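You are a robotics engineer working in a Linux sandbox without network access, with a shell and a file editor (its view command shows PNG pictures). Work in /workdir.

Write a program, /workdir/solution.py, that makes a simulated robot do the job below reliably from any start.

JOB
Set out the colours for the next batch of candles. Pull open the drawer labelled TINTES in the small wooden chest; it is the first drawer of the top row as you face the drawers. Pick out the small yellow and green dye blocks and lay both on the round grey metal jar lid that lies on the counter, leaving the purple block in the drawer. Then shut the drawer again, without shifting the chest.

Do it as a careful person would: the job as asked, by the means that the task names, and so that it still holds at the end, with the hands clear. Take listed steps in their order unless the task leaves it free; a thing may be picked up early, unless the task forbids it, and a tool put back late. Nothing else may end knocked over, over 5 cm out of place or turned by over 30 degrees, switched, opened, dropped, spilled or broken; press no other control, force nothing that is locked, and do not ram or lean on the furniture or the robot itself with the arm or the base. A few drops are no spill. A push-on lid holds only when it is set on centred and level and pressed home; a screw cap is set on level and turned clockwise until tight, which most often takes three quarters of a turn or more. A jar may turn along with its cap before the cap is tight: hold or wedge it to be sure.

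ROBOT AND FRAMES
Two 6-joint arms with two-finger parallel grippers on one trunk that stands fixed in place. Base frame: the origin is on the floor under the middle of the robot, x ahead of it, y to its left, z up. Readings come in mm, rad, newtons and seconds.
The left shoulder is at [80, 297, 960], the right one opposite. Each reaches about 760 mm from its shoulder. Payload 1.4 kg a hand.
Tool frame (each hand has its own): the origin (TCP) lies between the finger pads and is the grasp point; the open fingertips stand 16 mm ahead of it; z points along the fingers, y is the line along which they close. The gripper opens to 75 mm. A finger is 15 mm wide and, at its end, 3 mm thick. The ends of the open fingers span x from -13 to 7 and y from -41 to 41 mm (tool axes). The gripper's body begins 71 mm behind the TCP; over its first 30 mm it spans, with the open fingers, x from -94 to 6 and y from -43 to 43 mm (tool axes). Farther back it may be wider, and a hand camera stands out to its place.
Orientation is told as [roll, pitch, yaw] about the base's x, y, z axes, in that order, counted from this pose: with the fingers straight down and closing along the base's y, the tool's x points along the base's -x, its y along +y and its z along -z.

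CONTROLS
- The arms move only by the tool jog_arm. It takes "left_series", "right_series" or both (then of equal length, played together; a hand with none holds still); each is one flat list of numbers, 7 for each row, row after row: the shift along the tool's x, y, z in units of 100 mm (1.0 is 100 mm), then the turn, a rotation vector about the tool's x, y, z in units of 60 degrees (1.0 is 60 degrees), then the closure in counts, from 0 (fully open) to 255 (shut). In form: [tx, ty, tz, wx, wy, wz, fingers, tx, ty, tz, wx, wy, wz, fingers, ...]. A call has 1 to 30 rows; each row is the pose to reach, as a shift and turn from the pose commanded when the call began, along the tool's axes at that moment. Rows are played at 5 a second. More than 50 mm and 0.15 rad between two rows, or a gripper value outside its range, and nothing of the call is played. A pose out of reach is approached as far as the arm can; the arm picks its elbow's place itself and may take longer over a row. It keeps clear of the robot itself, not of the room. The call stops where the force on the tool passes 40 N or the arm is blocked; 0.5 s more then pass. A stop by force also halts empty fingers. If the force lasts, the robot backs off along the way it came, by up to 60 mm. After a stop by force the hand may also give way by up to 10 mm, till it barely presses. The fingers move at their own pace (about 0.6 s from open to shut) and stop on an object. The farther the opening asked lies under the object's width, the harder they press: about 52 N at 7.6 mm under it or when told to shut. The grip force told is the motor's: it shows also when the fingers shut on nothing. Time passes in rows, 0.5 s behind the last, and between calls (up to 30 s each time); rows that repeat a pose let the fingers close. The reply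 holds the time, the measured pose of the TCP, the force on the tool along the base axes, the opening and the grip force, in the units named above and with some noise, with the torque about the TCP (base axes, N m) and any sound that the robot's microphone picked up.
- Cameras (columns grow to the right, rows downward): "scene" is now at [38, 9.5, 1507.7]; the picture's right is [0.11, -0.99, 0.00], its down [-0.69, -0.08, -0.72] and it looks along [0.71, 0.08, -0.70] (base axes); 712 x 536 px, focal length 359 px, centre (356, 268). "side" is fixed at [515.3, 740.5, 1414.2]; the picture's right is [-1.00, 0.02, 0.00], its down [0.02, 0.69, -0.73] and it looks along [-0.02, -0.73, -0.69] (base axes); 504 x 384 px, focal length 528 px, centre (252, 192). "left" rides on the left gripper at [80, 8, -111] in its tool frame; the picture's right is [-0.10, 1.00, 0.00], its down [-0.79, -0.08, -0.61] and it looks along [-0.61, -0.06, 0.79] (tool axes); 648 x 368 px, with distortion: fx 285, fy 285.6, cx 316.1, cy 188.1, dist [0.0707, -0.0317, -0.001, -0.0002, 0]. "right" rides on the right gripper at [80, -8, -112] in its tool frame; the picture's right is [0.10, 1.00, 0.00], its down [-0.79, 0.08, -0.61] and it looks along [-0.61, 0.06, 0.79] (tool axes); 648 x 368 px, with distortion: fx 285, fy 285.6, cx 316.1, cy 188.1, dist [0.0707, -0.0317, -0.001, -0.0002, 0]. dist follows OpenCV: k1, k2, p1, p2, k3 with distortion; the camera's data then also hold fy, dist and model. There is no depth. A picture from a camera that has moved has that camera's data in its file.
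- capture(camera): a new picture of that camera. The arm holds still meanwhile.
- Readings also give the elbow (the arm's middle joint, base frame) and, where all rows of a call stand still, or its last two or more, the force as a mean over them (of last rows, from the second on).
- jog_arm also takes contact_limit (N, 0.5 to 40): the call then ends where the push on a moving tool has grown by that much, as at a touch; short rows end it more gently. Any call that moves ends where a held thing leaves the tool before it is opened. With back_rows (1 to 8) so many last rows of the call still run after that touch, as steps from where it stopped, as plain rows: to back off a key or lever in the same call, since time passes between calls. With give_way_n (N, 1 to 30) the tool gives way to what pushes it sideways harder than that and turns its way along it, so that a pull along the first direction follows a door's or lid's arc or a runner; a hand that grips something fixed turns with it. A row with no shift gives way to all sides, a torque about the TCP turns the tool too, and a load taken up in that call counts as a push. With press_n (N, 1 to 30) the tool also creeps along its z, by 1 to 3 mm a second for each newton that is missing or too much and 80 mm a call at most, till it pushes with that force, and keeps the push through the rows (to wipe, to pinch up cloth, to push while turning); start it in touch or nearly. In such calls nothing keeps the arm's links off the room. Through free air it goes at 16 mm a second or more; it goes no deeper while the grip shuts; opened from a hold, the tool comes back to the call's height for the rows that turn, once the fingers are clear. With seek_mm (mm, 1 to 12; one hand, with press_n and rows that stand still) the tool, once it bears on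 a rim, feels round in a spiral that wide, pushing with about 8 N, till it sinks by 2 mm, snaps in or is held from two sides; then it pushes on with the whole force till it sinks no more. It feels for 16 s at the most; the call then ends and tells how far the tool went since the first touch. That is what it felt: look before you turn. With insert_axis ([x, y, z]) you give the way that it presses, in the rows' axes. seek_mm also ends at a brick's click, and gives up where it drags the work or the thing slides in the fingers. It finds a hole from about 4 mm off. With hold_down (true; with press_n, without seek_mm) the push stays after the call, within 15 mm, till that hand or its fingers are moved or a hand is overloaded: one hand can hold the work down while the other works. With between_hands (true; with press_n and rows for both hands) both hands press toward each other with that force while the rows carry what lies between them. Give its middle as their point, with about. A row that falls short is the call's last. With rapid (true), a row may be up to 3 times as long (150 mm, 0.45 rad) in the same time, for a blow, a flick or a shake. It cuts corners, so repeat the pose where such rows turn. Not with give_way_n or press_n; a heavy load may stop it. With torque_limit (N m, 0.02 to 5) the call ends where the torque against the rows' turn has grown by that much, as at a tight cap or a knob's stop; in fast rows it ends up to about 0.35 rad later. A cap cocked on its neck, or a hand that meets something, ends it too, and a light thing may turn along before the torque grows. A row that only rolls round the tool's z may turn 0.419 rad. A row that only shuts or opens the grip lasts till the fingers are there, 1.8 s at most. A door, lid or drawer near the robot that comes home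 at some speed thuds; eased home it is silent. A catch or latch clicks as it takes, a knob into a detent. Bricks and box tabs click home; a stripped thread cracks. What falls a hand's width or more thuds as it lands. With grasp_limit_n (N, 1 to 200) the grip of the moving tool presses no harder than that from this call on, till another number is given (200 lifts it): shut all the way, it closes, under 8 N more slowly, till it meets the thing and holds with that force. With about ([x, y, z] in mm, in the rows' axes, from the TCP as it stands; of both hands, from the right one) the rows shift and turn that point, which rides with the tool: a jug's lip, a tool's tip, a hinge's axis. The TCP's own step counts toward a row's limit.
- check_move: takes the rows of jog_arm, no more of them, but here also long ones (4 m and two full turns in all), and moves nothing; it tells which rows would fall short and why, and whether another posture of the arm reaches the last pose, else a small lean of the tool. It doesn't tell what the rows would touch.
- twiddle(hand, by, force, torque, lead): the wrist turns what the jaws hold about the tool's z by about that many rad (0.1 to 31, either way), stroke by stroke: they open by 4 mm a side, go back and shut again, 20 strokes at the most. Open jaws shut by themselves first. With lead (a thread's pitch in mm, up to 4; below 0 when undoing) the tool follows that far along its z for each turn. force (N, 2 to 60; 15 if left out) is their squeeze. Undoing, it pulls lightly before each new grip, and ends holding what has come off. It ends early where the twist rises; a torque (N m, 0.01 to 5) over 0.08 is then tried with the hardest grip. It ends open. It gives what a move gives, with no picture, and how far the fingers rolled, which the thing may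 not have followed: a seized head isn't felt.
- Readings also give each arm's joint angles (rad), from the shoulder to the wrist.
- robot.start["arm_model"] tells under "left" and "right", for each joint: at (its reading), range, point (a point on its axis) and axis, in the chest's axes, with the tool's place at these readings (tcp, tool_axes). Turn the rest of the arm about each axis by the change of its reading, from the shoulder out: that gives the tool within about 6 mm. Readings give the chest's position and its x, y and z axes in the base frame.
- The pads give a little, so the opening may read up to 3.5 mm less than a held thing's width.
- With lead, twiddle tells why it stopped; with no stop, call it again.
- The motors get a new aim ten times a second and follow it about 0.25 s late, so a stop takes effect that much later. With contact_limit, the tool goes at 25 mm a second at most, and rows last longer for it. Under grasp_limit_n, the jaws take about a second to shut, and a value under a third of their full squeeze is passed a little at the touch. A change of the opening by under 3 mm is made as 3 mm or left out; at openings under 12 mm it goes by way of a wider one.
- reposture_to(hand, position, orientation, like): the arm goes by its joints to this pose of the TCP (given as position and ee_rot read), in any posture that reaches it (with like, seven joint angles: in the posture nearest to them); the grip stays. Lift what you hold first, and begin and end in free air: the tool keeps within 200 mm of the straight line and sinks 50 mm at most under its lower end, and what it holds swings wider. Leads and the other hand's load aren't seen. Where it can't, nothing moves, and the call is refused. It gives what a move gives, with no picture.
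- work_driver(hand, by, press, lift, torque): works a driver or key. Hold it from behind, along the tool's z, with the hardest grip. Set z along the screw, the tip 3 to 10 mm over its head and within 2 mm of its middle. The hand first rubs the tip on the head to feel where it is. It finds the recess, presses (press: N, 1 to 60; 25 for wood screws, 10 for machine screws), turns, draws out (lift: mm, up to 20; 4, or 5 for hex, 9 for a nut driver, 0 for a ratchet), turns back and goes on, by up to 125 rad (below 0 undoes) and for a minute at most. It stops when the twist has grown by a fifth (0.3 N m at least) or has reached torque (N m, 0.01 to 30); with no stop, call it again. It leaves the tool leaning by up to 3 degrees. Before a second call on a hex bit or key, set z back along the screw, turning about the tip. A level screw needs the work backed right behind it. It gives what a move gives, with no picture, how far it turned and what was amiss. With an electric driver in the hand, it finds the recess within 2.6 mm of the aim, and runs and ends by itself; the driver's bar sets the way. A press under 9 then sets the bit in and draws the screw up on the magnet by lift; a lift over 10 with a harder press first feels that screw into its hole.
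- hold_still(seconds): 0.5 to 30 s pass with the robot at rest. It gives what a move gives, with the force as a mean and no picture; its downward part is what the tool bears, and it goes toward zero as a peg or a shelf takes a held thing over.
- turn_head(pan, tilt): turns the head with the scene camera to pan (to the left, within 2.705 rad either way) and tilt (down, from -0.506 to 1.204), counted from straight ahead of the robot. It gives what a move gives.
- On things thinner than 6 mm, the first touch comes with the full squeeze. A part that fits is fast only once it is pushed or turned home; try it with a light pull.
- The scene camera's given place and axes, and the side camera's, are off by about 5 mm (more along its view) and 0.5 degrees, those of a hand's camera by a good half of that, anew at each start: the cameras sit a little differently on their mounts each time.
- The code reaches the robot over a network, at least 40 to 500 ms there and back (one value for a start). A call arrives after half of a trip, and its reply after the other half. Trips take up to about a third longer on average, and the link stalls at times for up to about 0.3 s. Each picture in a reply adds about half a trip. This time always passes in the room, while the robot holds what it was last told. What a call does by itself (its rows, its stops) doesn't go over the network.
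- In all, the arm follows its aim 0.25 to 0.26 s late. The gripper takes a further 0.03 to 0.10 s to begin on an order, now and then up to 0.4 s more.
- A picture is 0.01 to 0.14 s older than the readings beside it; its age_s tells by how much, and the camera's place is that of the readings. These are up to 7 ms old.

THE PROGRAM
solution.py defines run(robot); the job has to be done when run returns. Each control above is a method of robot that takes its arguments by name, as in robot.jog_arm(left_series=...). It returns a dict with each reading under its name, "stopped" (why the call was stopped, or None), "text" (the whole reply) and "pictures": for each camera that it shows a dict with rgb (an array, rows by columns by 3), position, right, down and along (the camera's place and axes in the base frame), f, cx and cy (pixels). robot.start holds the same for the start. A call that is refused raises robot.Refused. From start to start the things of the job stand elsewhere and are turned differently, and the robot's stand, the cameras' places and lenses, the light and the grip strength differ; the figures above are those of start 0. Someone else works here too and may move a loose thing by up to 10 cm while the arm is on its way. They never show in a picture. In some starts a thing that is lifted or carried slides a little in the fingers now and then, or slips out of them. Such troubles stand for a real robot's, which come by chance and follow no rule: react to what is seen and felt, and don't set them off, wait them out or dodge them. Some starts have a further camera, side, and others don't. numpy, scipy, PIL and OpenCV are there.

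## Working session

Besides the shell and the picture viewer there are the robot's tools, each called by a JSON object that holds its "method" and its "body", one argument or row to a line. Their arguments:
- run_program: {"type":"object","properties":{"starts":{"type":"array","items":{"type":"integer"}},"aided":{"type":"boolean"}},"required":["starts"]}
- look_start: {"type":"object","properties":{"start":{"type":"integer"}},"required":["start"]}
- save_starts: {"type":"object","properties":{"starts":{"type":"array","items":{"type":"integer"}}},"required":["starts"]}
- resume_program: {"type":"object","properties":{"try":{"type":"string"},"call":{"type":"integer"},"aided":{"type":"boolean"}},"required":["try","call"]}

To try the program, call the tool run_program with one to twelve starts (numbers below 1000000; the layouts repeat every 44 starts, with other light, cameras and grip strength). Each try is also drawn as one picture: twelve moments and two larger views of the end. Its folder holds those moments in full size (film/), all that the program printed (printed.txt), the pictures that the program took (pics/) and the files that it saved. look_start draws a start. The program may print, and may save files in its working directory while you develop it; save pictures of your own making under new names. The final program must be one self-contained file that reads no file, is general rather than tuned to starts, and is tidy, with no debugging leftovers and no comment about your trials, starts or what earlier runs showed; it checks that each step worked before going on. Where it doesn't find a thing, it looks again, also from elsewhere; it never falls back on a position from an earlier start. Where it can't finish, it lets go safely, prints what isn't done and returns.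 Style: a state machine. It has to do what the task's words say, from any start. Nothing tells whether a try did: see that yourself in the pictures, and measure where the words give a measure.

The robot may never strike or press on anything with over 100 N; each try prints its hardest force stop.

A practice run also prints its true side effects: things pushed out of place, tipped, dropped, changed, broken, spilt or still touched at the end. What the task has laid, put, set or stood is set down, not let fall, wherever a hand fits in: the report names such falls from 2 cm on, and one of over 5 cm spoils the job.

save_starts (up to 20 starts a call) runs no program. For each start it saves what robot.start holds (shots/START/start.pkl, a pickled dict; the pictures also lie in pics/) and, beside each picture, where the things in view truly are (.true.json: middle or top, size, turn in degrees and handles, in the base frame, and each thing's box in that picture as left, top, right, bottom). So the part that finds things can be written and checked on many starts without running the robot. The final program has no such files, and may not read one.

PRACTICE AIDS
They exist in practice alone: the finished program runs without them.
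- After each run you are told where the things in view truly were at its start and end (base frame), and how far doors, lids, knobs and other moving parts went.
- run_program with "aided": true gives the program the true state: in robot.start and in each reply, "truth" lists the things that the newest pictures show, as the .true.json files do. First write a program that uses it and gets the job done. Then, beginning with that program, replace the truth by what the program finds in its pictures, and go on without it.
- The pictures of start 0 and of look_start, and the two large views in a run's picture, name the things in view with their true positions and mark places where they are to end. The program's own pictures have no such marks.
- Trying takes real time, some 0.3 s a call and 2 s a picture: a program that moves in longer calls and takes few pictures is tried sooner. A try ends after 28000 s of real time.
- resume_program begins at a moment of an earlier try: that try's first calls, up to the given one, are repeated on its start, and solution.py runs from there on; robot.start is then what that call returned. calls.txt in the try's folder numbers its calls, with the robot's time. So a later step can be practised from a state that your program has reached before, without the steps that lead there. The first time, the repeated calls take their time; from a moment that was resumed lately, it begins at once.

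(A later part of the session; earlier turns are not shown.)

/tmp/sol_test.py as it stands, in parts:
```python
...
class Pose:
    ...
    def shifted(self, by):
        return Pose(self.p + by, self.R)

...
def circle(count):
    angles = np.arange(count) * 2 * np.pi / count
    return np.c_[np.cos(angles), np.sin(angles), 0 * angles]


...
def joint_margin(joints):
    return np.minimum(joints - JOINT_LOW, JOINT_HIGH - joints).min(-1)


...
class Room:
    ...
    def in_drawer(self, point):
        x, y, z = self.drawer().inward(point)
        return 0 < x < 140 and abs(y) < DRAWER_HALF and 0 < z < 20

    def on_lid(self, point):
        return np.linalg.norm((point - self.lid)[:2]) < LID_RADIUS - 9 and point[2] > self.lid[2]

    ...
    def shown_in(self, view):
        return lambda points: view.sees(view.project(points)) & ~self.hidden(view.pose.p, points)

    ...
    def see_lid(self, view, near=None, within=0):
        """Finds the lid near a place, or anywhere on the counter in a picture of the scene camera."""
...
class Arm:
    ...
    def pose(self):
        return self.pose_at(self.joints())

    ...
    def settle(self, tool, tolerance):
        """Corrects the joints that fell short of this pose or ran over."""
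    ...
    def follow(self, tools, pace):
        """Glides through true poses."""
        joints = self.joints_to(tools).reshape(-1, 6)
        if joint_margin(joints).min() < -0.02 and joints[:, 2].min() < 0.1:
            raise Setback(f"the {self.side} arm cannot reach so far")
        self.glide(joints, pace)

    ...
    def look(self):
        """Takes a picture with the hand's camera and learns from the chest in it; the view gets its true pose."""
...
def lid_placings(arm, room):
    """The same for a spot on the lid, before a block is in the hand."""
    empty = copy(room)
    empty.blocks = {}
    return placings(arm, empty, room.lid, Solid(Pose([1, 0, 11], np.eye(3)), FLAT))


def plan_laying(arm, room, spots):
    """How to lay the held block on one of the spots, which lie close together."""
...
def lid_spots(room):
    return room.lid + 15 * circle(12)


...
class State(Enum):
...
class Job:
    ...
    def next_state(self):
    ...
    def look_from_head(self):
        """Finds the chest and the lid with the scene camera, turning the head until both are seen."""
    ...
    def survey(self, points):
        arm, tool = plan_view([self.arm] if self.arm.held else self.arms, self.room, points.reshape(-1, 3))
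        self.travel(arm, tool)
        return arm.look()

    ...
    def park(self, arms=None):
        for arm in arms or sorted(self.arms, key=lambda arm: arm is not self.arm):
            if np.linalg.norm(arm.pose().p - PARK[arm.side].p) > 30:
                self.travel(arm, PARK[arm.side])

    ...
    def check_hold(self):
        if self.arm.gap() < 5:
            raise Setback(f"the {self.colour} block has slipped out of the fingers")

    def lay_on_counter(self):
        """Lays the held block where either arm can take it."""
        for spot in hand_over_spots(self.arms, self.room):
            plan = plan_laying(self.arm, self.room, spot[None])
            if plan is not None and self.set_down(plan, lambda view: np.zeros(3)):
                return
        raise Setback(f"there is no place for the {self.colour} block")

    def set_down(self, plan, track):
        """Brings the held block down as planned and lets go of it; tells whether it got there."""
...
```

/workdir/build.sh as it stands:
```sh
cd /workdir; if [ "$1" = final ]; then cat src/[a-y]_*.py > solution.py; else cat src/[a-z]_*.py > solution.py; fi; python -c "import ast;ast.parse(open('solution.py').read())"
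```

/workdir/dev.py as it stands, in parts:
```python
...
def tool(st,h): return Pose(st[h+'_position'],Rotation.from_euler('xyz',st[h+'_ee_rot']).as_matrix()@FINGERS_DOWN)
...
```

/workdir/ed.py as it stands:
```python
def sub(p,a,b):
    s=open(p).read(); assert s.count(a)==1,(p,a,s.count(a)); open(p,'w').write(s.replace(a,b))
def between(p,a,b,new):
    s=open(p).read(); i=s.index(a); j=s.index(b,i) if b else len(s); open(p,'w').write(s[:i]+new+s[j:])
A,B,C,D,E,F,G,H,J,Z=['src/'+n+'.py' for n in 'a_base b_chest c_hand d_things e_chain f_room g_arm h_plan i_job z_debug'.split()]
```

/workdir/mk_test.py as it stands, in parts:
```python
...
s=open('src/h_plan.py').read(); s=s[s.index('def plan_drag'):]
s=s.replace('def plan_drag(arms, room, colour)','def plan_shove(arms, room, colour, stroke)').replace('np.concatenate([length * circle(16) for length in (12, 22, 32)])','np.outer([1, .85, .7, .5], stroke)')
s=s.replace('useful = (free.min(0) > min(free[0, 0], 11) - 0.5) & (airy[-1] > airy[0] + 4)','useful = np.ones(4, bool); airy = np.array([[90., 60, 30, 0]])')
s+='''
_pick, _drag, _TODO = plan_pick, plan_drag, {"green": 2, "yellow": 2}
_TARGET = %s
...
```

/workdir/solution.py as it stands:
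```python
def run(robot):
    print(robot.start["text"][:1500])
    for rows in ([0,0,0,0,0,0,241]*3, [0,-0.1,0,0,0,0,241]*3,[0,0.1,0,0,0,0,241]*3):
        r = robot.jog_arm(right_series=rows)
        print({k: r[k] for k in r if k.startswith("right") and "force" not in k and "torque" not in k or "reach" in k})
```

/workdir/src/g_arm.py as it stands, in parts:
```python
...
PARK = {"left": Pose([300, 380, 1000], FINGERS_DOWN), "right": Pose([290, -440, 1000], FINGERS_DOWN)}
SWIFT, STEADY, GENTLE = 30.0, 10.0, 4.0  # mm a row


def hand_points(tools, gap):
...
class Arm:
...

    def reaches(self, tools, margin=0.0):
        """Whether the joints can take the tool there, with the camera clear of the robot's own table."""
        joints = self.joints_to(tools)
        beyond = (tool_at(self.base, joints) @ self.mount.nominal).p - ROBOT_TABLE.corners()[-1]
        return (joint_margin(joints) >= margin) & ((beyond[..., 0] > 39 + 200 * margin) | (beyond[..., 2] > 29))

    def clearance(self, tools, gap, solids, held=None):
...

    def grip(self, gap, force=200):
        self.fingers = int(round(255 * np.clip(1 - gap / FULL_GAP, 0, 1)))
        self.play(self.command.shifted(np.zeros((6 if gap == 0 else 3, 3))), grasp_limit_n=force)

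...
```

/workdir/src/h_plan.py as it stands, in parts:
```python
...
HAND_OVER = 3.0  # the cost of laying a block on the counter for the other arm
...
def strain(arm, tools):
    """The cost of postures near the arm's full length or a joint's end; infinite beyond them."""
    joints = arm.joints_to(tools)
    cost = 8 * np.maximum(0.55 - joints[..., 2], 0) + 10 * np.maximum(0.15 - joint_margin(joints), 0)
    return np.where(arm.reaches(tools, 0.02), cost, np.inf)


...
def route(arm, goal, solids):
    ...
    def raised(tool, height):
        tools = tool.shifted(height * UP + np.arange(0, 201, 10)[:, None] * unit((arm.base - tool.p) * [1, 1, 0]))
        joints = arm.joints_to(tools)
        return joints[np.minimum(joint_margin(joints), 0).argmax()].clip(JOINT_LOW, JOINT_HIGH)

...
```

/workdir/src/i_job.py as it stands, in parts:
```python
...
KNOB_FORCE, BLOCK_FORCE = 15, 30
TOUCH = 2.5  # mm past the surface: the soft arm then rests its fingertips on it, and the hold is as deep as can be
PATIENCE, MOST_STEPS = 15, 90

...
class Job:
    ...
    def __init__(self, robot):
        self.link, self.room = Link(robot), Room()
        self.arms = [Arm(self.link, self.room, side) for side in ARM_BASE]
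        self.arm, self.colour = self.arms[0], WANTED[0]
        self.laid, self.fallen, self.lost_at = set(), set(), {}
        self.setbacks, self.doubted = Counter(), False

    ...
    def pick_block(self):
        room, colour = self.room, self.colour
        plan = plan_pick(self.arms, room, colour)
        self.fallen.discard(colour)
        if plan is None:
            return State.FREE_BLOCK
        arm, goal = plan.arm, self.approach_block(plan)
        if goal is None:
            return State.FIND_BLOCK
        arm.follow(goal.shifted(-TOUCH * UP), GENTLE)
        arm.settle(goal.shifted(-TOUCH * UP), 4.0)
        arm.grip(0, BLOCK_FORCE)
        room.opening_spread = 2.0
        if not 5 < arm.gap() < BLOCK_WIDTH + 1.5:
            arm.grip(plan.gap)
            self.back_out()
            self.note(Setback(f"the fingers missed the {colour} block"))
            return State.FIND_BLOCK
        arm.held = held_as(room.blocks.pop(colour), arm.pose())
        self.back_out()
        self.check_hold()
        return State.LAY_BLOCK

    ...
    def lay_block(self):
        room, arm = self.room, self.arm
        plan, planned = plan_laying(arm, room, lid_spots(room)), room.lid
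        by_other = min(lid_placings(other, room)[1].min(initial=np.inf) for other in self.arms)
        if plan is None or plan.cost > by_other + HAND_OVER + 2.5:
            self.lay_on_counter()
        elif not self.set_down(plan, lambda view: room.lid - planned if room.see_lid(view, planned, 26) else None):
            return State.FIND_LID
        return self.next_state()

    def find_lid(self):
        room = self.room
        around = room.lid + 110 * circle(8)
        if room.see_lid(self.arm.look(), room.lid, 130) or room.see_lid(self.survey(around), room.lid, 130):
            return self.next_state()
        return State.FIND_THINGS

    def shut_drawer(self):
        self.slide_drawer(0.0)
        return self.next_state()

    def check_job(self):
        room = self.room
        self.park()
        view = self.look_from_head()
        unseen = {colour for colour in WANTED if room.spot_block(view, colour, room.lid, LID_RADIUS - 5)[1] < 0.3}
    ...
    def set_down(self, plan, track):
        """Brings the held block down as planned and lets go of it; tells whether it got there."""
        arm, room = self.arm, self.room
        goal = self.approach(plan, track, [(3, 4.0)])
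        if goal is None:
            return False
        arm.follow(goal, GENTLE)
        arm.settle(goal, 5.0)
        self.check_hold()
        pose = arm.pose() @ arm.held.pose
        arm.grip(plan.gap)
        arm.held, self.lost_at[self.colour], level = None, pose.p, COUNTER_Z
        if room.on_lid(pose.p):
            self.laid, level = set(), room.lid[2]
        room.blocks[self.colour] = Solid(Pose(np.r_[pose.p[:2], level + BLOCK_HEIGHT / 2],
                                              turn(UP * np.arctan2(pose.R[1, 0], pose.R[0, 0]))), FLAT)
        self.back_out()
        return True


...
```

```bash
cd /workdir && python3 - <<'E'
from ed import *
sub(J,'''        arm.follow(goal, GENTLE)
        arm.settle(goal, 5.0)
        self.check_hold()
''','''        arm.touch_down(goal)
        self.check_hold()
''')
sub(J,'''        arm.follow(goal.shifted(-TOUCH * UP), GENTLE)
        arm.settle(goal.shifted(-TOUCH * UP), 4.0)
''','''        arm.touch_down(goal)
''')
sub(J,'''TOUCH = 2.5  # mm past the surface: the soft arm then rests its fingertips on it, and the hold is as deep as can be
''','')
sub(G,'''SWIFT, STEADY, GENTLE = 30.0, 10.0, 4.0  # mm a row
''','''SWIFT, STEADY, GENTLE = 30.0, 10.0, 4.0  # mm a row
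TOUCH = 2.5  # mm past a surface: the soft arm then just rests its fingertips on it
''')
sub(G,'''    def grip(self, gap, force=200):
''','''    def touch_down(self, tool):
        """Lowers the hand till it rests on the surface under this pose."""
        self.follow(tool.shifted(-TOUCH * UP), GENTLE)
        self.settle(tool.shifted(-TOUCH * UP), 4.0)

    def grip(self, gap, force=200):
''')
sub(G,'''        return (joint_margin(joints) >= margin) & ((beyond[..., 0] > 39 + 200 * margin) | (beyond[..., 2] > 29))
''','''        return (self.margin(joints) >= margin) & ((beyond[..., 0] > 39 + 200 * margin) | (beyond[..., 2] > 29))
''')
sub(G,'''    def reaches(self, tools, margin=0.0):
''','''    def margin(self, joints):
        """How far the nearest joint is from an end, be it as read or as it truly stands."""
        return np.minimum(joint_margin(joints), joint_margin(joints + self.errors[:6]))

    def reaches(self, tools, margin=0.0):
''')
sub(H,"10 * np.maximum(0.15 - joint_margin(joints), 0)","10 * np.maximum(0.15 - arm.margin(joints), 0)")
sub(H,"np.minimum(joint_margin(joints), 0).argmax()","np.minimum(arm.margin(joints), 0).argmax()")
sub(J,'''        plan, planned = plan_laying(arm, room, lid_spots(room)), room.lid
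        by_other = min(lid_placings(other, room)[1].min(initial=np.inf) for other in self.arms)
        if plan is None or plan.cost > by_other + HAND_OVER + 2.5:
            self.lay_on_counter()
        elif not self.set_down(plan, lambda view: room.lid - planned if room.see_lid(view, planned, 26) else None):
            return State.FIND_LID
        return self.next_state()

    def find_lid(self):
        room = self.room
        around = room.lid + 110 * circle(8)
        if room.see_lid(self.arm.look(), room.lid, 130) or room.see_lid(self.survey(around), room.lid, 130):
            return self.next_state()
        return State.FIND_THINGS
''','''        plan, planned = plan_laying(arm, room, lid_spots(room)), room.lid

        def track(view):
            expected = room.shown_in(view)(planned + LID_RADIUS * circle(16)).mean() > 0.6 and not self.lid_stayed
            return room.lid - planned if room.see_lid(view, planned, 26) or not expected else None

        by_other = min(lid_placings(other, room)[1].min(initial=np.inf) for other in self.arms)
        if plan is None or plan.cost > by_other + HAND_OVER + 2.5:
            self.lay_on_counter()
        elif not self.set_down(plan, track):
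            return State.FIND_LID
        self.lid_stayed = False
        return self.next_state()

    def find_lid(self):
        room, before = self.room, self.room.lid
        if not room.see_lid(self.arm.look(), before, 130):
            if not room.see_lid(self.survey(before + 110 * circle(8)), before, 130):
                self.park()
                self.look_from_head()
        self.lid_stayed = np.linalg.norm(room.lid - before) < 6
        return self.next_state()
''')
sub(J,"self.setbacks, self.doubted = Counter(), False","self.setbacks, self.doubted, self.lid_stayed = Counter(), False, False")
E
python3 mk_test.py '{"green": (103, -31), "yellow": (90, 36)}'; sed -i 's/"green": 2, "yellow": 2/"green": 3, "yellow": 3/' src/z_test.py; sh build.sh
```

```text
(no output)
```

{"method": "run_program", "body": {
  "starts": [40,16,7]
}}

```text
start 40: the program ran to its end; ended at 638 s after 306 calls; force stops 0; side effects: none; picture: runs/024_start40/film.png
truly, at the start (base frame, mm): dye drawer middle [569.0, -73.0, 830.0], slid to 0.0 (shut 0.0, open 100.0); metal jar lid middle [623.0, 91.0, 726.0], turned -148.0 degrees; wick drawer middle [569.0, -180.0, 830.0], slid to 0.0 (shut 0.0, open 100.0); tag drawer middle [569.0, -287.0, 830.0], slid to 0.0 (shut 0.0, open 100.0); small drawer chest middle [590.0, -180.0, 801.0], turned -90.0 degrees; cork drawer middle [569.0, -180.0, 753.0], slid to 0.0 (shut 0.0, open 100.0); sundries drawer middle [569.0, -287.0, 753.0], slid to 0.0 (shut 0.0, open 100.0); clip drawer middle [569.0, -73.0, 753.0], slid to 0.0 (shut 0.0, open 100.0); flat brush middle [654.0, 329.0, 757.0], turned -170.0 degrees
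truly, at the end (base frame, mm): dye drawer middle [568.0, -73.0, 830.0], slid to 0.8 (shut 0.0, open 100.0); wax dye block middle [614.0, 88.0, 736.0], turned -170.0 degrees; metal jar lid middle [623.0, 91.0, 726.0], turned -148.0 degrees; wax dye block middle [638.0, 91.0, 736.0], turned -100.0 degrees; tag drawer middle [569.0, -288.0, 830.0], slid to 0.0 (shut 0.0, open 100.0); black hot plate dial middle [591.0, 525.0, 786.0], turned to 0.0 degrees (shut 0.0, open 180.0); sundries drawer middle [569.0, -288.0, 753.0], slid to 0.0 (shut 0.0, open 100.0); wick drawer middle [569.0, -180.0, 830.0], slid to 0.0 (shut 0.0, open 100.0); flat brush middle [654.0, 329.0, 757.0], turned -170.0 degrees; rounded board middle [480.0, 665.0, 736.0], turned -93.0 degrees; small drawer chest middle [590.0, -180.0, 801.0], turned -90.0 degrees
truly, parts that move: dye drawer slides from 0 (shut) to 100 (open) mm: 0 at the start, 0 to 100 on the way, 0.8 at the end; wick drawer slides from 0 (shut) to 100 (open) mm: 0 at the start, 0 to 0 on the way, 0 at the end; tag drawer slides from 0 (shut) to 100 (open) mm: 0 at the start, 0 to 0 on the way, 0 at the end; cork drawer slides from 0 (shut) to 100 (open) mm: 0 at the start, 0 to 0 on the way, 0 at the end; sundries drawer slides from 0 (shut) to 100 (open) mm: 0 at the start, 0 to 0 on the way, 0 at the end; clip drawer slides from 0 (shut) to 100 (open) mm: 0 at the start, 0 to 0 on the way, 0 at the end; black hot plate dial turns from 0 (shut) to 180 (open) degrees: 0 at the start, 0 to 0 on the way, 0 at the end
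shove [51.5  0.1  4. ] [ 25.7 -15.6   0. ]
shove [63.  -6.9  4. ] [ 20.  -12.1   0. ]
shove [ 73.5 -11.9   4. ] [14.7 -9.6  0. ]
block green [ 71.  -13.9   4. ]
block green [71.5 -9.4  4. ]
shove [40.  24.1  4. ] [42.5 10.1  0. ]
shove [42.  23.6  4. ] [40.8 10.5  0. ]
shove [43.  23.6  4. ] [40.  10.5  0. ]
block yellow [44.5 23.6  4. ]
Done: the yellow and the green block lie on the lid, and the drawer is shut.
FT OD FB PB DRAG FB PB DRAG FB PB DRAG FB PB DRAG FB PB LB FB OD FB PB DRAG FB PB DRAG FB PB DRAG FB PB LB FB FB SD SD CJ | calls 306 pics 86 cpu 54

start 16: the program ran to its end; ended at 482 s after 258 calls; force stops 0; side effects: none; picture: runs/024_start16/film.png
truly, at the start (base frame, mm): dye drawer middle [454.0, -73.0, 830.0], slid to 0.0 (shut 0.0, open 100.0); metal jar lid middle [457.0, 102.0, 726.0], turned 9.0 degrees; wick drawer middle [454.0, -180.0, 830.0], slid to 0.0 (shut 0.0, open 100.0); tag drawer middle [454.0, -287.0, 830.0], slid to 0.0 (shut 0.0, open 100.0); clip drawer middle [454.0, -73.0, 753.0], slid to 0.0 (shut 0.0, open 100.0); small drawer chest middle [475.0, -180.0, 801.0], turned -90.0 degrees; cork drawer middle [454.0, -180.0, 753.0], slid to 0.0 (shut 0.0, open 100.0); sundries drawer middle [454.0, -287.0, 753.0], slid to 0.0 (shut 0.0, open 100.0); flat brush middle [604.0, 329.0, 757.0], turned -170.0 degrees
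truly, at the end (base frame, mm): dye drawer middle [454.0, -73.0, 830.0], slid to 0.0 (shut 0.0, open 100.0); wax dye block middle [446.0, 96.0, 736.0], turned 10.0 degrees; metal jar lid middle [457.0, 102.0, 726.0], turned 9.0 degrees; wax dye block middle [468.0, 99.0, 736.0], turned -111.0 degrees; tag drawer middle [454.0, -287.0, 830.0], slid to 0.0 (shut 0.0, open 100.0); sundries drawer middle [454.0, -287.0, 753.0], slid to 0.0 (shut 0.0, open 100.0); wick drawer middle [454.0, -180.0, 830.0], slid to 0.0 (shut 0.0, open 100.0); black hot plate dial middle [541.0, 525.0, 786.0], turned to 0.0 degrees (shut 0.0, open 180.0); small drawer chest middle [475.0, -180.0, 801.0], turned -90.0 degrees; flat brush middle [604.0, 329.0, 757.0], turned -170.0 degrees; cork drawer middle [454.0, -180.0, 753.0], slid to 0.0 (shut 0.0, open 100.0); cork stopper middle [485.0, -192.0, 742.0], turned -90.0 degrees; rounded board middle [430.0, 665.0, 736.0], turned -93.0 degrees; melting pot middle [670.0, 525.0, 896.0], turned -105.0 degrees
truly, parts that move: dye drawer slides from 0 (shut) to 100 (open) mm: 0 at the start, 0 to 96.1 on the way, 0 at the end; wick drawer slides from 0 (shut) to 100 (open) mm: 0 at the start, 0 to 0 on the way, 0 at the end; tag drawer slides from 0 (shut) to 100 (open) mm: 0 at the start, 0 to 0 on the way, 0 at the end; clip drawer slides from 0 (shut) to 100 (open) mm: 0 at the start, 0 to 0 on the way, 0 at the end; cork drawer slides from 0 (shut) to 100 (open) mm: 0 at the start, 0 to 0 on the way, 0 at the end; sundries drawer slides from 0 (shut) to 100 (open) mm: 0 at the start, 0 to 0 on the way, 0 at the end; black hot plate dial turns from 0 (shut) to 180 (open) degrees: 0 at the start, 0 to 0 on the way, 0 at the end
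shove [51.5  0.1  4. ] [ 25.8 -15.4   0. ]
shove [58.5 -8.4  4. ] [ 22.3 -11.2   0. ]
shove [ 81.5 -12.9   4. ] [ 15.1 -12.6   0. ]
block green [ 91.  -16.4   4. ]
block green [ 71.  -11.4   4. ]
shove [40.5 24.1  4. ] [24.7  6.   0. ]
shove [52.5 24.6  4. ] [26.2  8.1  0. ]
shove [71.  26.6  7. ] [19.   9.5 -0. ]
block yellow [57.  28.6  4. ]
Done: the yellow and the green block lie on the lid, and the drawer is shut.
FT OD FB PB DRAG FB PB DRAG FB PB DRAG FB PB DRAG FB PB LB FB FB PB DRAG FB PB DRAG FB PB DRAG FB PB LB FB FB SD CJ | calls 258 pics 75 cpu 59

start 7: the program ran to its end; ended at 1093 s after 509 calls; force stops 0; side effects: none; picture: runs/024_start7/film.png
truly, at the start (base frame, mm): dye drawer middle [599.0, 70.0, 830.0], slid to 0.0 (shut 0.0, open 100.0); metal jar lid middle [722.0, 194.0, 726.0], turned 36.0 degrees; clip drawer middle [599.0, 70.0, 753.0], slid to 0.0 (shut 0.0, open 100.0); wick drawer middle [599.0, -37.0, 830.0], slid to 0.0 (shut 0.0, open 100.0); tag drawer middle [599.0, -144.0, 830.0], slid to 0.0 (shut 0.0, open 100.0); flat brush middle [654.0, 329.0, 757.0], turned -170.0 degrees; small drawer chest middle [620.0, -37.0, 801.0], turned -90.0 degrees; cork drawer middle [599.0, -37.0, 753.0], slid to 0.0 (shut 0.0, open 100.0); sundries drawer middle [599.0, -144.0, 753.0], slid to 0.0 (shut 0.0, open 100.0); black hot plate dial middle [591.0, 525.0, 786.0], turned to 0.0 degrees (shut 0.0, open 180.0)
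truly, at the end (base frame, mm): dye drawer middle [599.0, 70.0, 830.0], slid to 0.5 (shut 0.0, open 100.0); wax dye block middle [739.0, 186.0, 736.0], turned -109.0 degrees; metal jar lid middle [723.0, 194.0, 726.0], turned 36.0 degrees; wax dye block middle [708.0, 202.0, 736.0], turned -10.0 degrees; black hot plate dial middle [591.0, 525.0, 786.0], turned to 0.0 degrees (shut 0.0, open 180.0); flat brush middle [654.0, 329.0, 757.0], turned -170.0 degrees; rounded board middle [480.0, 665.0, 736.0], turned -93.0 degrees
truly, parts that move: dye drawer slides from 0 (shut) to 100 (open) mm: 0 at the start, 0 to 97.3 on the way, 0.5 at the end; clip drawer slides from 0 (shut) to 100 (open) mm: 0 at the start, 0 to 0.1 on the way, 0.1 at the end; wick drawer slides from 0 (shut) to 100 (open) mm: 0 at the start, 0 to 0.2 on the way, 0.2 at the end; tag drawer slides from 0 (shut) to 100 (open) mm: 0 at the start, 0 to 0.1 on the way, 0.1 at the end; cork drawer slides from 0 (shut) to 100 (open) mm: 0 at the start, 0 to 0.1 on the way, 0.1 at the end; sundries drawer slides from 0 (shut) to 100 (open) mm: 0 at the start, 0 to 0 on the way, 0 at the end; black hot plate dial turns from 0 (shut) to 180 (open) degrees: 0 at the start, 0 to 0 on the way, 0 at the end
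shove [51.5  0.1  4. ] [ 36.  -21.8   0. ]
shove [54.5 -0.4  4. ] [ 33.9 -21.5   0. ]
shove [57.5 -1.9  4. ] [ 31.8 -20.4   0. ]
block green [60.  -2.9  4. ]
shove [39.5 23.6  4. ] [35.4  8.6  0. ]
shove [53.  26.6  4. ] [18.5  4.7  0. ]
shove [64.  28.1  4. ] [18.2  5.5  0. ]
block yellow [74.  30.1  4. ]
block yellow [68.  26.6  7. ]
Setback: the fingers missed the yellow block
block yellow [76.5 30.6  4. ]
block yellow [74.5 31.1  4. ]
block yellow [70.  31.1  7. ]
block yellow [70.5 30.6  4. ]
block yellow [69.5 27.6  7. ]
block yellow [69.5 28.6  4. ]
block yellow [70.5 28.1  4. ]
block yellow [71.5 26.1  4. ]
block yellow [69.  21.6  4. ]
block yellow [68.  17.6  4. ]
block yellow [68.5 14.6  4. ]
block yellow [71.  11.6  4. ]
block yellow [69.5 13.1  4. ]
Done: the yellow and the green block lie on the lid, and the drawer is shut.
FT OD FB PB DRAG FB PB DRAG FB PB DRAG FB PB LB FB FB PB DRAG FB PB DRAG FB PB DRAG FB PB DRAG FB PB FB PB DRAG FB PB DRAG FB PB DRAG FB PB DRAG FB PB DRAG FB PB DRAG FB PB DRAG FB PB DRAG FB PB DRAG FB PB DRAG FB PB DRAG FB PB DRAG FB PB LB FB FB SD CJ | calls 509 pics 148 cpu 117
```

```bash
cd /workdir && sed -n '/== free_block yellow/,$p' runs/024_start7/events.txt | grep -v "fit_block\|spot\|rows . clear" | awk '/== free_block/{n++} n>=4 && n<=6' | cut -c1-150 | head -120
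```

```text
== free_block yellow call 173 t 397.7
  plan_drag left c0.7 [542.9 101.6 834.6] (-90 -5 30) stroke [-12.   0.   0.]
      call 174 t 402.6 l 3 rows F [ 3.3 -3.4  0.4] gap 4.0  
    grip (4.0,) -> 4.0
      call 175 t 406.9 l 17 rows F [ 0.5 -1.   0.8] gap 4.0  
   look 176 l [-28.  139.  195.7] (-91 -5 30) n 100 0.93 ride 62/68 corr [-1.2 -1.7 -0.4] 0.5 deg op 76.4 
      call 177 t 410.2 l 9 rows F [ 0.3 -0.7  1.6] gap 4.0  
    follow miss [-0.1 -0.1  0.3] calls 1
   look 178 l [-16.1 136.4 153.6] (-90 -5 30) n 115 0.92 ride 59/70 corr [0.2 0.3 0.1] 0.1 deg op 76.3 
      call 179 t 412.9 l 6 rows F [-1.6  0.5  0.9] gap 4.0  
    follow miss [-1.8  0.2  0.8] calls 1
      call 180 t 414.0 l 1 rows F [-6.5  2.9  0.6] gap 4.0  
    settle miss [-0.7  0.2 -0. ] calls 1
   look 181 l [-10.8 133.8 129. ] (-90 -5 30) n 131 0.94 ride 55/59 corr [-0.1 -0.1 -0.1] 0.1 deg op 76.1 
      call 182 t 416.7 l 6 rows F [-3.2  2.3  0.3] gap 4.0  
    follow miss [ 0.5 -0.1  1.5] calls 1
      call 183 t 417.8 l 1 rows F [ 5.4 -3.2 -0.3] gap 4.0  
      call 184 t 418.8 l 1 rows F [ 2.6 -2.7 -0.9] gap 4.0  
      call 185 t 419.9 l 1 rows F [ 7.6 -3.2 -1. ] gap 4.0  
    settle miss [ 0.5 -1.7  1.5] calls 3
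   look 186 l [ -6.8 131.9 120. ] (-90 -5 30) n 145 0.92 ride 63/69 corr [ 0.2  0.8 -0.9] 0.1 deg op 76.2 
      call 187 t 422.7 l 6 rows F [ 0.2 -1.   3.1] gap 4.0  
    follow miss [0.8 0.2 3.5] calls 1
      call 188 t 425.1 l 8 rows F [ 5.6 -2.7 -0.9] gap 4.0  
    follow miss [ 3.8 -2.1  4.6] calls 1
      call 189 t 429.2 l 15 rows F [ 0.6 -0.7 -1.4] gap 4.0  
    follow miss [ 1.3 -1.4 -0.9] calls 1
== find_block yellow call 189 t 429.2
      call 190 t 433.0 l 11 rows F [-2.8  3.6 -0.2] gap 4.0  
   look 191 l [-48.1  99.  195.4] (-119 29 30) n 109 0.83 ride 48/90 corr [1.4 2.  0.3] 0.3 deg op 77.4 
      call 192 t 436.2 l 3 rows F [-2.6  5.1  0.3] gap 4.0  
   look 193 l [-48.4  94.4 194.3] (-120 30 31) n 102 0.92 ride 64/67 corr [-0.1  0.  -0.1] 0.0 deg op 77.3 
== pick_block yellow call 193 t 436.2
  plan_pick left c11.4 [530.6  98.7 828.7] (10 -45 12) g20 n18
      call 194 t 440.1 l 3 rows F [0.  0.3 1.4] gap 19.9  
    grip (np.float64(19.653959494818636),) -> 19.9
      call 195 t 444.6 l 18 rows F [-1.6  0.9 -2.2] gap 19.9  
      call 196 t 448.9 l 17 rows F [ 0.4 -2.1  1.7] gap 19.9  
   look 197 l [-61.1 118.9 184. ] (10 -45 12) n 211 1.00 ride 116/120 corr [-0.2 -3.8  0.8] 0.5 deg op 77.1 
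      call 198 t 452.6 l 10 rows F [-4.6  3.2  0.3] gap 19.9  
    follow miss [ 0.9 -0.1  1.3] calls 1
   look 199 l [-37.5 125.7 144.9] (10 -45 12) n 157 0.96 ride 115/132 corr [-0.   0.   0.2] 0.1 deg op 77.0 
      call 200 t 455.4 l 6 rows F [-4.3  2.6  0.5] gap 19.9  
    follow miss [0.1 0.6 1.3] calls 1
   look 201 l [-26.2 128.8 123.1] (10 -45 12) n 106 0.91 ride 88/99 corr [-0.3  0.2  0.1] 0.1 deg op 76.7 
      call 202 t 458.5 l 7 rows F [-3.3  1.9  1. ] gap 19.9  
    follow miss [0.3 0.3 1.2] calls 1
   look 203 l [-20.4 129.2 114.3] (10 -45 12) n 78 0.92 ride 71/80 corr [-0. -0.  0.] 0.0 deg op 76.7 
      call 204 t 461.2 l 6 rows F [-4.1  2.3  1.8] gap 19.9  
    follow miss [ 0.6 -1.2  4.3] calls 1
      call 205 t 464.0 l 6 rows F [-2.2  0.5  1.6] gap 0.0  
    grip (0, 30) -> 0.0
      call 206 t 465.7 l 3 rows F [-4.6  1.   2. ] gap 19.8  
    grip (np.float64(19.653959494818636),) -> 19.8
      call 207 t 469.6 l 14 rows F [ 1.9 -1.1 -0.9] gap 19.9  
    follow miss [ 0.5 -1.6  0.3] calls 1
!! Setback: the fingers missed the yellow block
== find_block yellow call 207 t 469.6
      call 208 t 473.3 l 11 rows F [-12.8   4.8  -3.7] gap 19.9  
   look 209 l [-40.8 126.1 202.5] (-0 -15 0) n 300 0.94 ride 117/124 corr [-0.3  0.2 -0.8] 0.3 deg op 74.2 
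      call 210 t 476.5 l 3 rows F [-11.8   6.3  -3.2] gap 19.9  
   look 211 l [-29.  129.6 203.3] (-0 -15 0) n 248 0.97 ride 74/84 corr [-0.3 -0.  -0.4] 0.1 deg op 74.1 
      call 212 t 482.2 l 16 rows F [-7.   1.4 -3.4] gap 19.9  
   look 213 l [-44.6  85.3 262.7] (40 15 -30) n 333 0.96 ride 153/168 corr [0.6 0.9 0.3] 0.3 deg op 74.2 
== pick_block yellow call 213 t 482.2
  plan_pick None
== free_block yellow call 213 t 482.2
  plan_drag left c1.7 [547.6 102.1 834.6] (-90 -5 30) stroke [-12.   0.   0.]
      call 214 t 487.1 l 3 rows F [-2.   0.8 -2.6] gap 4.0  
    grip (4.0,) -> 4.0
      call 215 t 492.2 l 21 rows F [ 4.7 -2.1  0.5] gap 4.0  
      call 216 t 497.1 l 20 rows F [0.6 0.8 3.1] gap 4.0  
   look 217 l [-41.1 150.  188.6] (-85 -13 43) n 144 0.94 ride 126/146 corr [-0.1  1.9 -0.2] 0.6 deg op 74.1 
      call 218 t 500.6 l 10 rows F [-4.7  2.   0.7] gap 4.0  
    follow miss [ 0.2 -0.3  0.7] calls 1
   look 219 l [-21.4 138.1 149.8] (-89 -8 37) n 113 0.94 ride 52/65 corr [-1.2 -2.  -0.2] 0.3 deg op 74.1 
      call 220 t 503.5 l 7 rows F [-5.6  4.   1. ] gap 4.0  
    follow miss [ 0.4 -0.3  1.2] calls 1
   look 221 l [ -8.5 135.8 129. ] (-89 -7 32) n 136 0.94 ride 49/52 corr [-0.1  0.4  0.2] 0.0 deg op 74.0 
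      call 222 t 506.5 l 7 rows F [-4.1  1.3 -0.2] gap 4.0  
    follow miss [0.9 0.7 1.4] calls 1
      call 223 t 507.5 l 1 rows F [-3.8  3.4  0.3] gap 4.0  
      call 224 t 508.6 l 1 rows F [-3.7  2.5  1.5] gap 4.0  
    settle miss [-0.3  0.8 -0.7] calls 2
   look 225 l [ -4.2 134.6 118.3] (-90 -5 31) n 154 0.93 ride 58/62 corr [0.1 0.1 0.1] 0.0 deg op 74.0 
      call 226 t 511.4 l 6 rows F [-6.   3.7  1.6] gap 4.0  
    follow miss [ 2.1 -0.7  4.4] calls 1
      call 227 t 513.8 l 8 rows F [ 5.7 -3.5 -0.7] gap 4.0  
    follow miss [ 4.5 -1.5  5.6] calls 1
      call 228 t 517.9 l 15 rows F [ 0.7  0.6 -2.4] gap 4.0  
    follow miss [-0.1 -1.1 -0.7] calls 1
== find_block yellow call 228 t 517.9
      call 229 t 522.1 l 13 rows F [-3.1  4.8 -1.5] gap 4.0  
   look 230 l [-94.9 116.2 238.3] (-119 29 15) n 204 0.94 ride 58/72 corr [0.2 2.7 0.1] 0.4 deg op 73.7 
      call 231 t 527.9 l 17 rows F [ 6.7 -3.5  2.3] gap 4.0  
      call 232 t 532.0 l 16 rows F [2.8 1.  0.2] gap 4.0  
      call 233 t 535.9 r 15 rows F [-8.7 -1.9 -3.9] gap 4.2  
      call 234 t 539.6 r 14 rows F [-5.  -4.2 -1.2] gap 4.2  
   look 235 r [-56.4  38.2 237.6] (0 -30 0) n 285 0.94 ride 89/102 corr [ 1.4 -0.6  1.1] 0.4 deg op 73.3 
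== pick_block yellow call 235 t 539.6
  plan_pick None
== free_block yellow call 235 t 539.6
  plan_drag left c0.9 [546.5 102.6 834.6] (-90 -5 30) stroke [-12.   0.   0.]
      call 236 t 544.5 l 3 rows F [2.7 0.1 0.5] gap 4.0  
    grip (4.0,) -> 4.0
      call 237 t 548.5 r 15 rows F [6.9 1.4 2.6] gap 4.2  
      call 238 t 552.1 r 14 rows F [ 3.5 -1.5  2. ] gap 4.2  
      call 239 t 555.9 l 14 rows F [-7.2  1.8 -2. ] gap 4.0  
      call 240 t 559.4 l 13 rows F [-0.4  1.2  0.1] gap 4.0  
   look 241 l [-22.4 141.8 196.5] (-90 -5 30) n 110 0.90 ride 57/71 corr [ 0.2 -0.2 -0.6] 0.2 deg op 73.4 
      call 242 t 562.7 l 9 rows F [-1.1  0.6  1.8] gap 4.0  
    follow miss [0.1 0.3 0.7] calls 1
   look 243 l [-13.2 135.2 154.4] (-90 -5 30) n 113 0.93 ride 62/73 corr [-0.7 -2.3  0.4] 0.3 deg op 73.4 
      call 244 t 565.4 l 6 rows F [-1.1 -0.1  1.1] gap 4.0  
    follow miss [-0.2  0.6  0.7] calls 1
   look 245 l [ -7.1 135.3 129.6] (-90 -5 30) n 135 0.94 ride 49/53 corr [-0.2 -0.  -0.3] 0.1 deg op 73.3 
      call 246 t 568.1 l 6 rows F [-3.3  1.4  0.5] gap 4.0  
    follow miss [0.6 0.6 1.5] calls 1
      call 247 t 569.2 l 1 rows F [-0.8 -0.2  1.3] gap 4.0  
      call 248 t 570.2 l 1 rows F [-0.3  0.  -0.1] gap 4.0  
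```

```bash
cd /workdir && python3 - <<'E'
from ed import *
sub(J,'''        self.fallen.discard(colour)
        if plan is None:
            return State.FREE_BLOCK
''','''        if room.in_drawer(room.blocks[colour].pose.p) and room.opening < OPEN - (3 if plan is None else 6):
            return State.OPEN_DRAWER
        self.fallen.discard(colour)
        if plan is None:
            return State.FREE_BLOCK
''')
sub(H,"for length in (12, 22, 32)])","for length in (16, 24, 32)])")
E
cat > src/z_test.py <<'E'


_lay, _OFF = Job.lay_block, [np.array([-20.0, 75, 0]), np.array([45.0, 10, 0])]
def _lay_off(self):
    if _OFF and self.colour != getattr(self, "_last", None):
        self._last = self.colour; d = _OFF.pop(0)
        for b in self.room.blocks.values():
            if self.room.on_lid(b.pose.p): b.pose = b.pose.shifted(d)
        self.room.lid = self.room.lid + d
    return _lay(self)
Job.lay_block = _lay_off
E
sh build.sh
```

```text
(no output)
```

{"method": "run_program", "body": {
  "starts": [28,22,0]
}}

```text
start 28: the program ran to its end; ended at 257 s after 117 calls; force stops 0; side effects: none; picture: runs/025_start28/film.png
truly, at the start (base frame, mm): dye drawer middle [599.0, -58.0, 830.0], slid to 0.0 (shut 0.0, open 100.0); metal jar lid middle [490.0, 151.0, 726.0], turned 2.0 degrees; wick drawer middle [599.0, -165.0, 830.0], slid to 0.0 (shut 0.0, open 100.0); tag drawer middle [599.0, -272.0, 830.0], slid to 0.0 (shut 0.0, open 100.0); small drawer chest middle [620.0, -165.0, 801.0], turned -90.0 degrees; cork drawer middle [599.0, -165.0, 753.0], slid to 0.0 (shut 0.0, open 100.0); clip drawer middle [599.0, -58.0, 753.0], slid to 0.0 (shut 0.0, open 100.0); sundries drawer middle [599.0, -272.0, 753.0], slid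 to 0.0 (shut 0.0, open 100.0)
truly, at the end (base frame, mm): dye drawer middle [599.0, -58.0, 830.0], slid to 0.8 (shut 0.0, open 100.0); wax dye block middle [476.0, 152.0, 736.0], turned -110.0 degrees; metal jar lid middle [490.0, 151.0, 726.0], turned 2.0 degrees; wax dye block middle [505.0, 151.0, 736.0], turned -110.0 degrees; tag drawer middle [599.0, -272.0, 830.0], slid to 0.0 (shut 0.0, open 100.0); flat brush middle [654.0, 379.0, 757.0], turned -170.0 degrees; sundries drawer middle [599.0, -272.0, 753.0], slid to 0.0 (shut 0.0, open 100.0); wick drawer middle [599.0, -165.0, 830.0], slid to 0.0 (shut 0.0, open 100.0)
truly, parts that move: dye drawer slides from 0 (shut) to 100 (open) mm: 0 at the start, 0 to 97.3 on the way, 0.8 at the end; wick drawer slides from 0 (shut) to 100 (open) mm: 0 at the start, 0 to 0 on the way, 0 at the end; tag drawer slides from 0 (shut) to 100 (open) mm: 0 at the start, 0 to 0 on the way, 0 at the end; cork drawer slides from 0 (shut) to 100 (open) mm: 0 at the start, 0 to 0 on the way, 0 at the end; clip drawer slides from 0 (shut) to 100 (open) mm: 0 at the start, 0 to 0 on the way, 0 at the end; sundries drawer slides from 0 (shut) to 100 (open) mm: 0 at the start, 0 to 0 on the way, 0 at the end; black hot plate dial turns from 0 (shut) to 180 (open) degrees: 0 at the start, 0 to 0 on the way, 0 at the end
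Done: the yellow and the green block lie on the lid, and the drawer is shut.
FT OD FB PB LB FL LB FB FB PB LB FL LB FB FB SD CJ | calls 117 pics 39 cpu 30

start 22: the program ran to its end; ended at 218 s after 114 calls; force stops 0; side effects: none; picture: runs/025_start22/film.png
truly, at the start (base frame, mm): dye drawer middle [481.0, -73.0, 830.0], slid to 0.0 (shut 0.0, open 100.0); metal jar lid middle [476.0, 62.0, 726.0], turned -180.0 degrees; clip drawer middle [481.0, -73.0, 753.0], slid to 0.0 (shut 0.0, open 100.0); tag drawer middle [481.0, -287.0, 830.0], slid to 0.0 (shut 0.0, open 100.0); wick drawer middle [481.0, -180.0, 830.0], slid to 0.0 (shut 0.0, open 100.0); flat brush middle [654.0, 329.0, 757.0], turned -170.0 degrees; small drawer chest middle [502.0, -180.0, 801.0], turned -90.0 degrees; cork drawer middle [481.0, -180.0, 753.0], slid to 0.0 (shut 0.0, open 100.0); sundries drawer middle [481.0, -287.0, 753.0], slid to 0.0 (shut 0.0, open 100.0)
truly, at the end (base frame, mm): dye drawer middle [481.0, -73.0, 830.0], slid to -0.0 (shut 0.0, open 100.0); wax dye block middle [491.0, 61.0, 736.0], turned -9.0 degrees; metal jar lid middle [476.0, 62.0, 726.0], turned -180.0 degrees; wax dye block middle [466.0, 69.0, 736.0], turned -169.0 degrees; tag drawer middle [481.0, -287.0, 830.0], slid to 0.0 (shut 0.0, open 100.0); sundries drawer middle [481.0, -287.0, 753.0], slid to 0.0 (shut 0.0, open 100.0); wick drawer middle [481.0, -180.0, 830.0], slid to 0.0 (shut 0.0, open 100.0); black hot plate dial middle [591.0, 525.0, 786.0], turned to 0.0 degrees (shut 0.0, open 180.0); small drawer chest middle [502.0, -180.0, 801.0], turned -90.0 degrees; cork drawer middle [481.0, -180.0, 753.0], slid to 0.0 (shut 0.0, open 100.0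); flat brush middle [654.0, 329.0, 757.0], turned -170.0 degrees; cork stopper middle [512.0, -192.0, 742.0], turned -90.0 degrees; rounded board middle [480.0, 665.0, 736.0], turned -93.0 degrees
truly, parts that move: dye drawer slides from 0 (shut) to 100 (open) mm: 0 at the start, 0 to 98.5 on the way, -0 at the end; clip drawer slides from 0 (shut) to 100 (open) mm: 0 at the start, 0 to 0 on the way, 0 at the end; tag drawer slides from 0 (shut) to 100 (open) mm: 0 at the start, 0 to 0 on the way, 0 at the end; wick drawer slides from 0 (shut) to 100 (open) mm: 0 at the start, 0 to 0 on the way, 0 at the end; cork drawer slides from 0 (shut) to 100 (open) mm: 0 at the start, 0 to 0 on the way, 0 at the end; sundries drawer slides from 0 (shut) to 100 (open) mm: 0 at the start, 0 to 0 on the way, 0 at the end; black hot plate dial turns from 0 (shut) to 180 (open) degrees: 0 at the start, 0 to 0 on the way, 0 at the end
Done: the yellow and the green block lie on the lid, and the drawer is shut.
FT OD FB PB LB FL LB FB FB PB LB FL LB FB FB SD CJ | calls 114 pics 42 cpu 31

start 0: the program ran to its end; ended at 341 s after 177 calls; force stops 0; side effects: none; picture: runs/025_start0/film.png
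truly, at the start (base frame, mm): dye drawer middle [599.0, 111.0, 830.0], slid to 0.0 (shut 0.0, open 100.0); metal jar lid middle [718.0, 278.0, 726.0], turned -162.0 degrees; wick drawer middle [599.0, 4.0, 830.0], slid to 0.0 (shut 0.0, open 100.0); tag drawer middle [599.0, -103.0, 830.0], slid to 0.0 (shut 0.0, open 100.0); clip drawer middle [599.0, 111.0, 753.0], slid to 0.0 (shut 0.0, open 100.0); cork drawer middle [599.0, 4.0, 753.0], slid to 0.0 (shut 0.0, open 100.0); small drawer chest middle [620.0, 4.0, 801.0], turned -90.0 degrees; sundries drawer middle [599.0, -103.0, 753.0], slid to 0.0 (shut 0.0, open 100.0); flat brush middle [654.0, 380.0, 757.0], turned -170.0 degrees
truly, at the end (base frame, mm): dye drawer middle [599.0, 111.0, 830.0], slid to 0.4 (shut 0.0, open 100.0); wax dye block middle [734.0, 285.0, 736.0], turned -80.0 degrees; metal jar lid middle [718.0, 278.0, 726.0], turned -162.0 degrees; wax dye block middle [706.0, 278.0, 736.0], turned 0.0 degrees; flat brush middle [654.0, 380.0, 757.0], turned -170.0 degrees
truly, parts that move: dye drawer slides from 0 (shut) to 100 (open) mm: 0 at the start, 0 to 99.7 on the way, 0.4 at the end; wick drawer slides from 0 (shut) to 100 (open) mm: 0 at the start, 0 to 0 on the way, 0 at the end; tag drawer slides from 0 (shut) to 100 (open) mm: 0 at the start, 0 to 0 on the way, 0 at the end; clip drawer slides from 0 (shut) to 100 (open) mm: 0 at the start, 0 to 0 on the way, 0 at the end; cork drawer slides from 0 (shut) to 100 (open) mm: 0 at the start, 0 to 0 on the way, 0 at the end; sundries drawer slides from 0 (shut) to 100 (open) mm: 0 at the start, 0 to 0 on the way, 0 at the end; black hot plate dial turns from 0 (shut) to 180 (open) degrees: 0 at the start, 0 to 0 on the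 way, 0 at the end
Setback: no hand can reach the yellow block
Done: the yellow and the green block lie on the lid, and the drawer is shut.
FT OD FB PB LB FL LB FB FB PB OD FB PB LB FB PB DRAG R FT FB PB FB PB LB FB FB SD CJ | calls 177 pics 58 cpu 43
```

```bash
cd /workdir && rm src/z_test.py; sh build.sh; grep -v "^      \(call\|rows\)" runs/025_start0/events.txt | sed -n '/== lay_block yellow/,$p' | head -64 | cut -c1-150
```

```text
== lay_block yellow call 99 t 188.7
  plan_laying None
  plan_laying left c0.9 [458.7 -57.1 739.6] (-70 -10 10) g23 n13
   look 101 l [-95.5 -45.6  76.6] (-71 -9 10) n 123 0.98 ride 0/0 corr [ 0.5  2.8 -2.6] 0.6 deg op 97.0 
    follow miss [-0.6 -0.7  1.1] calls 1
   look 103 l [-94.8 -48.6  36.6] (-70 -10 10) n 70 0.96 ride 0/0 corr [ 0.5 -0.1  0.9] 0.1 deg op 97.0 
    follow miss [-0.1 -0.1  1.9] calls 1
    grip (np.float64(23.00041306391548),) -> 22.9
    follow miss [-0.6  0.3 -2. ] calls 1
== find_block yellow call 106 t 203.8
   look 108 l [-187.2  -32.2  142.9] (-40 -30 0) n 197 0.98 ride 46/55 corr [-0.3 -0.3  0.9] 0.3 deg op 98.6 
     spot yellow [457.9 -58.2 720. ] 0.95
     fit_block yellow [459.4 -58.7 724. ] yaw 24 h 8 fill 0.76
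     spot green [ 369.4 -148.7  720. ] 0.00
     spot purple [513.4 -48.7 720. ] 0.00
== pick_block yellow call 108 t 207.7
  plan_pick None
== free_block yellow call 108 t 207.7
!! Setback: no hand can reach the yellow block
== recover yellow call 108 t 207.7
== find_things yellow call 108 t 207.7
   scene True 457 0.94 [536.8  97.4 828. ] op 99.5
     lid True [729.2 262.5 732. ] 0.65 1.00
== find_block yellow call 112 t 218.2
   look 115 r [-194.8 -114.6  146.2] (80 -30 1) n 243 0.93 ride 85/100 corr [-9.1 -2.1  0.3] 0.7 deg op 99.1 
     spot yellow [459.4 -62.7 720. ] 1.00
     fit_block yellow [459.9 -60.7 724. ] yaw 24 h 8 fill 0.79
     spot green [ 369.9 -150.7  720. ] 0.00
     spot purple [ 369.9 -150.7  720. ] 0.00
== pick_block yellow call 115 t 228.0
  plan_pick left c1.8 [453.1 -63.7 736.4] (24 -45 0) g28 n11
    grip (np.float64(28.000000000000007),) -> 28.1
   look 120 l [-101.7  -56.2   65.6] (24 -45 -1) n 286 0.95 ride 88/107 corr [-0.2  0.  -1.7] 0.3 deg op 99.4 
     fit_block yellow [455.4 -50.7 727. ] yaw 138 h 14 fill -0.86
     spot yellow [449.9 -58.7 720. ] 0.00
== find_block yellow call 120 t 246.5
   look 122 l [-183.6  -59.9  139.7] (0 -30 0) n 241 0.95 ride 143/151 corr [-0.6 -0.3 -0.5] 0.1 deg op 99.4 
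     spot yellow [409.9 -84.7 720. ] 0.98
     fit_block yellow [411.9 -84.2 724. ] yaw 24 h 8 fill 0.83
     spot green [ 321.9 -174.2  720. ] 0.00
     spot purple [ 321.9 -174.2  720. ] 0.00
== pick_block yellow call 122 t 250.6
  plan_pick left c1.8 [405.1 -87.2 736.4] (24 -45 0) g28 n11
    grip (np.float64(28.000000000000007),) -> 28.1
   look 125 l [-148.3  -76.6   67.6] (24 -45 0) n 259 0.98 ride 82/87 corr [ 1.2  1.  -0.2] 0.2 deg op 99.5 
     fit_block yellow [411.9 -85.2 724. ] yaw 24 h 8 fill 0.83
    follow miss [-1.  -0.4  1.7] calls 1
    settle miss [ 1.6 -0.4  0.9] calls 3
   look 130 l [-147.3  -80.7   32.6] (24 -45 -0) n 199 0.94 ride 85/110 corr [-0.8 -0.9  0.3] 0.2 deg op 99.5 
     fit_block yellow [411.9 -84.7 724. ] yaw 18 h 8 fill 0.83
    settle miss [-0.1  0.7 -1.1] calls 2
   look 133 l [-149.3  -78.5   29.7] (24 -45 0) n 187 0.93 ride 74/98 corr [-1.1 -0.3 -0.6] 0.1 deg op 99.5 
     fit_block yellow [411.9 -84.7 724. ] yaw 24 h 8 fill 0.83
    follow miss [ 1.4 -2.7  3.8] calls 1
    settle miss [-1.4  1.7 -1.4] calls 3
   look 138 l [-149.3  -77.1   20.4] (24 -45 0) n 157 0.89 ride 72/85 corr [0.2 0.  0.3] 0.0 deg op 99.6 
     fit_block yellow [411.4 -85.2 724. ] yaw 24 h 8 fill 0.87
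    settle miss [ 0.2  0.8 -0.8] calls 2
   look 141 l [-148.3  -78.5   20.9] (24 -45 -0) n 162 0.90 ride 69/88 corr [ 0.1 -0.   0.2] 0.0 deg op 99.6 
     fit_block yellow [410.4 -85.7 724. ] yaw 24 h 8 fill 0.81
    follow miss [-0.2 -2.1  2.7] calls 1
    grip (0, 30) -> 13.0
    follow miss [-0.5  0.8 -1.7] calls 1
== lay_block yellow call 144 t 279.4
```

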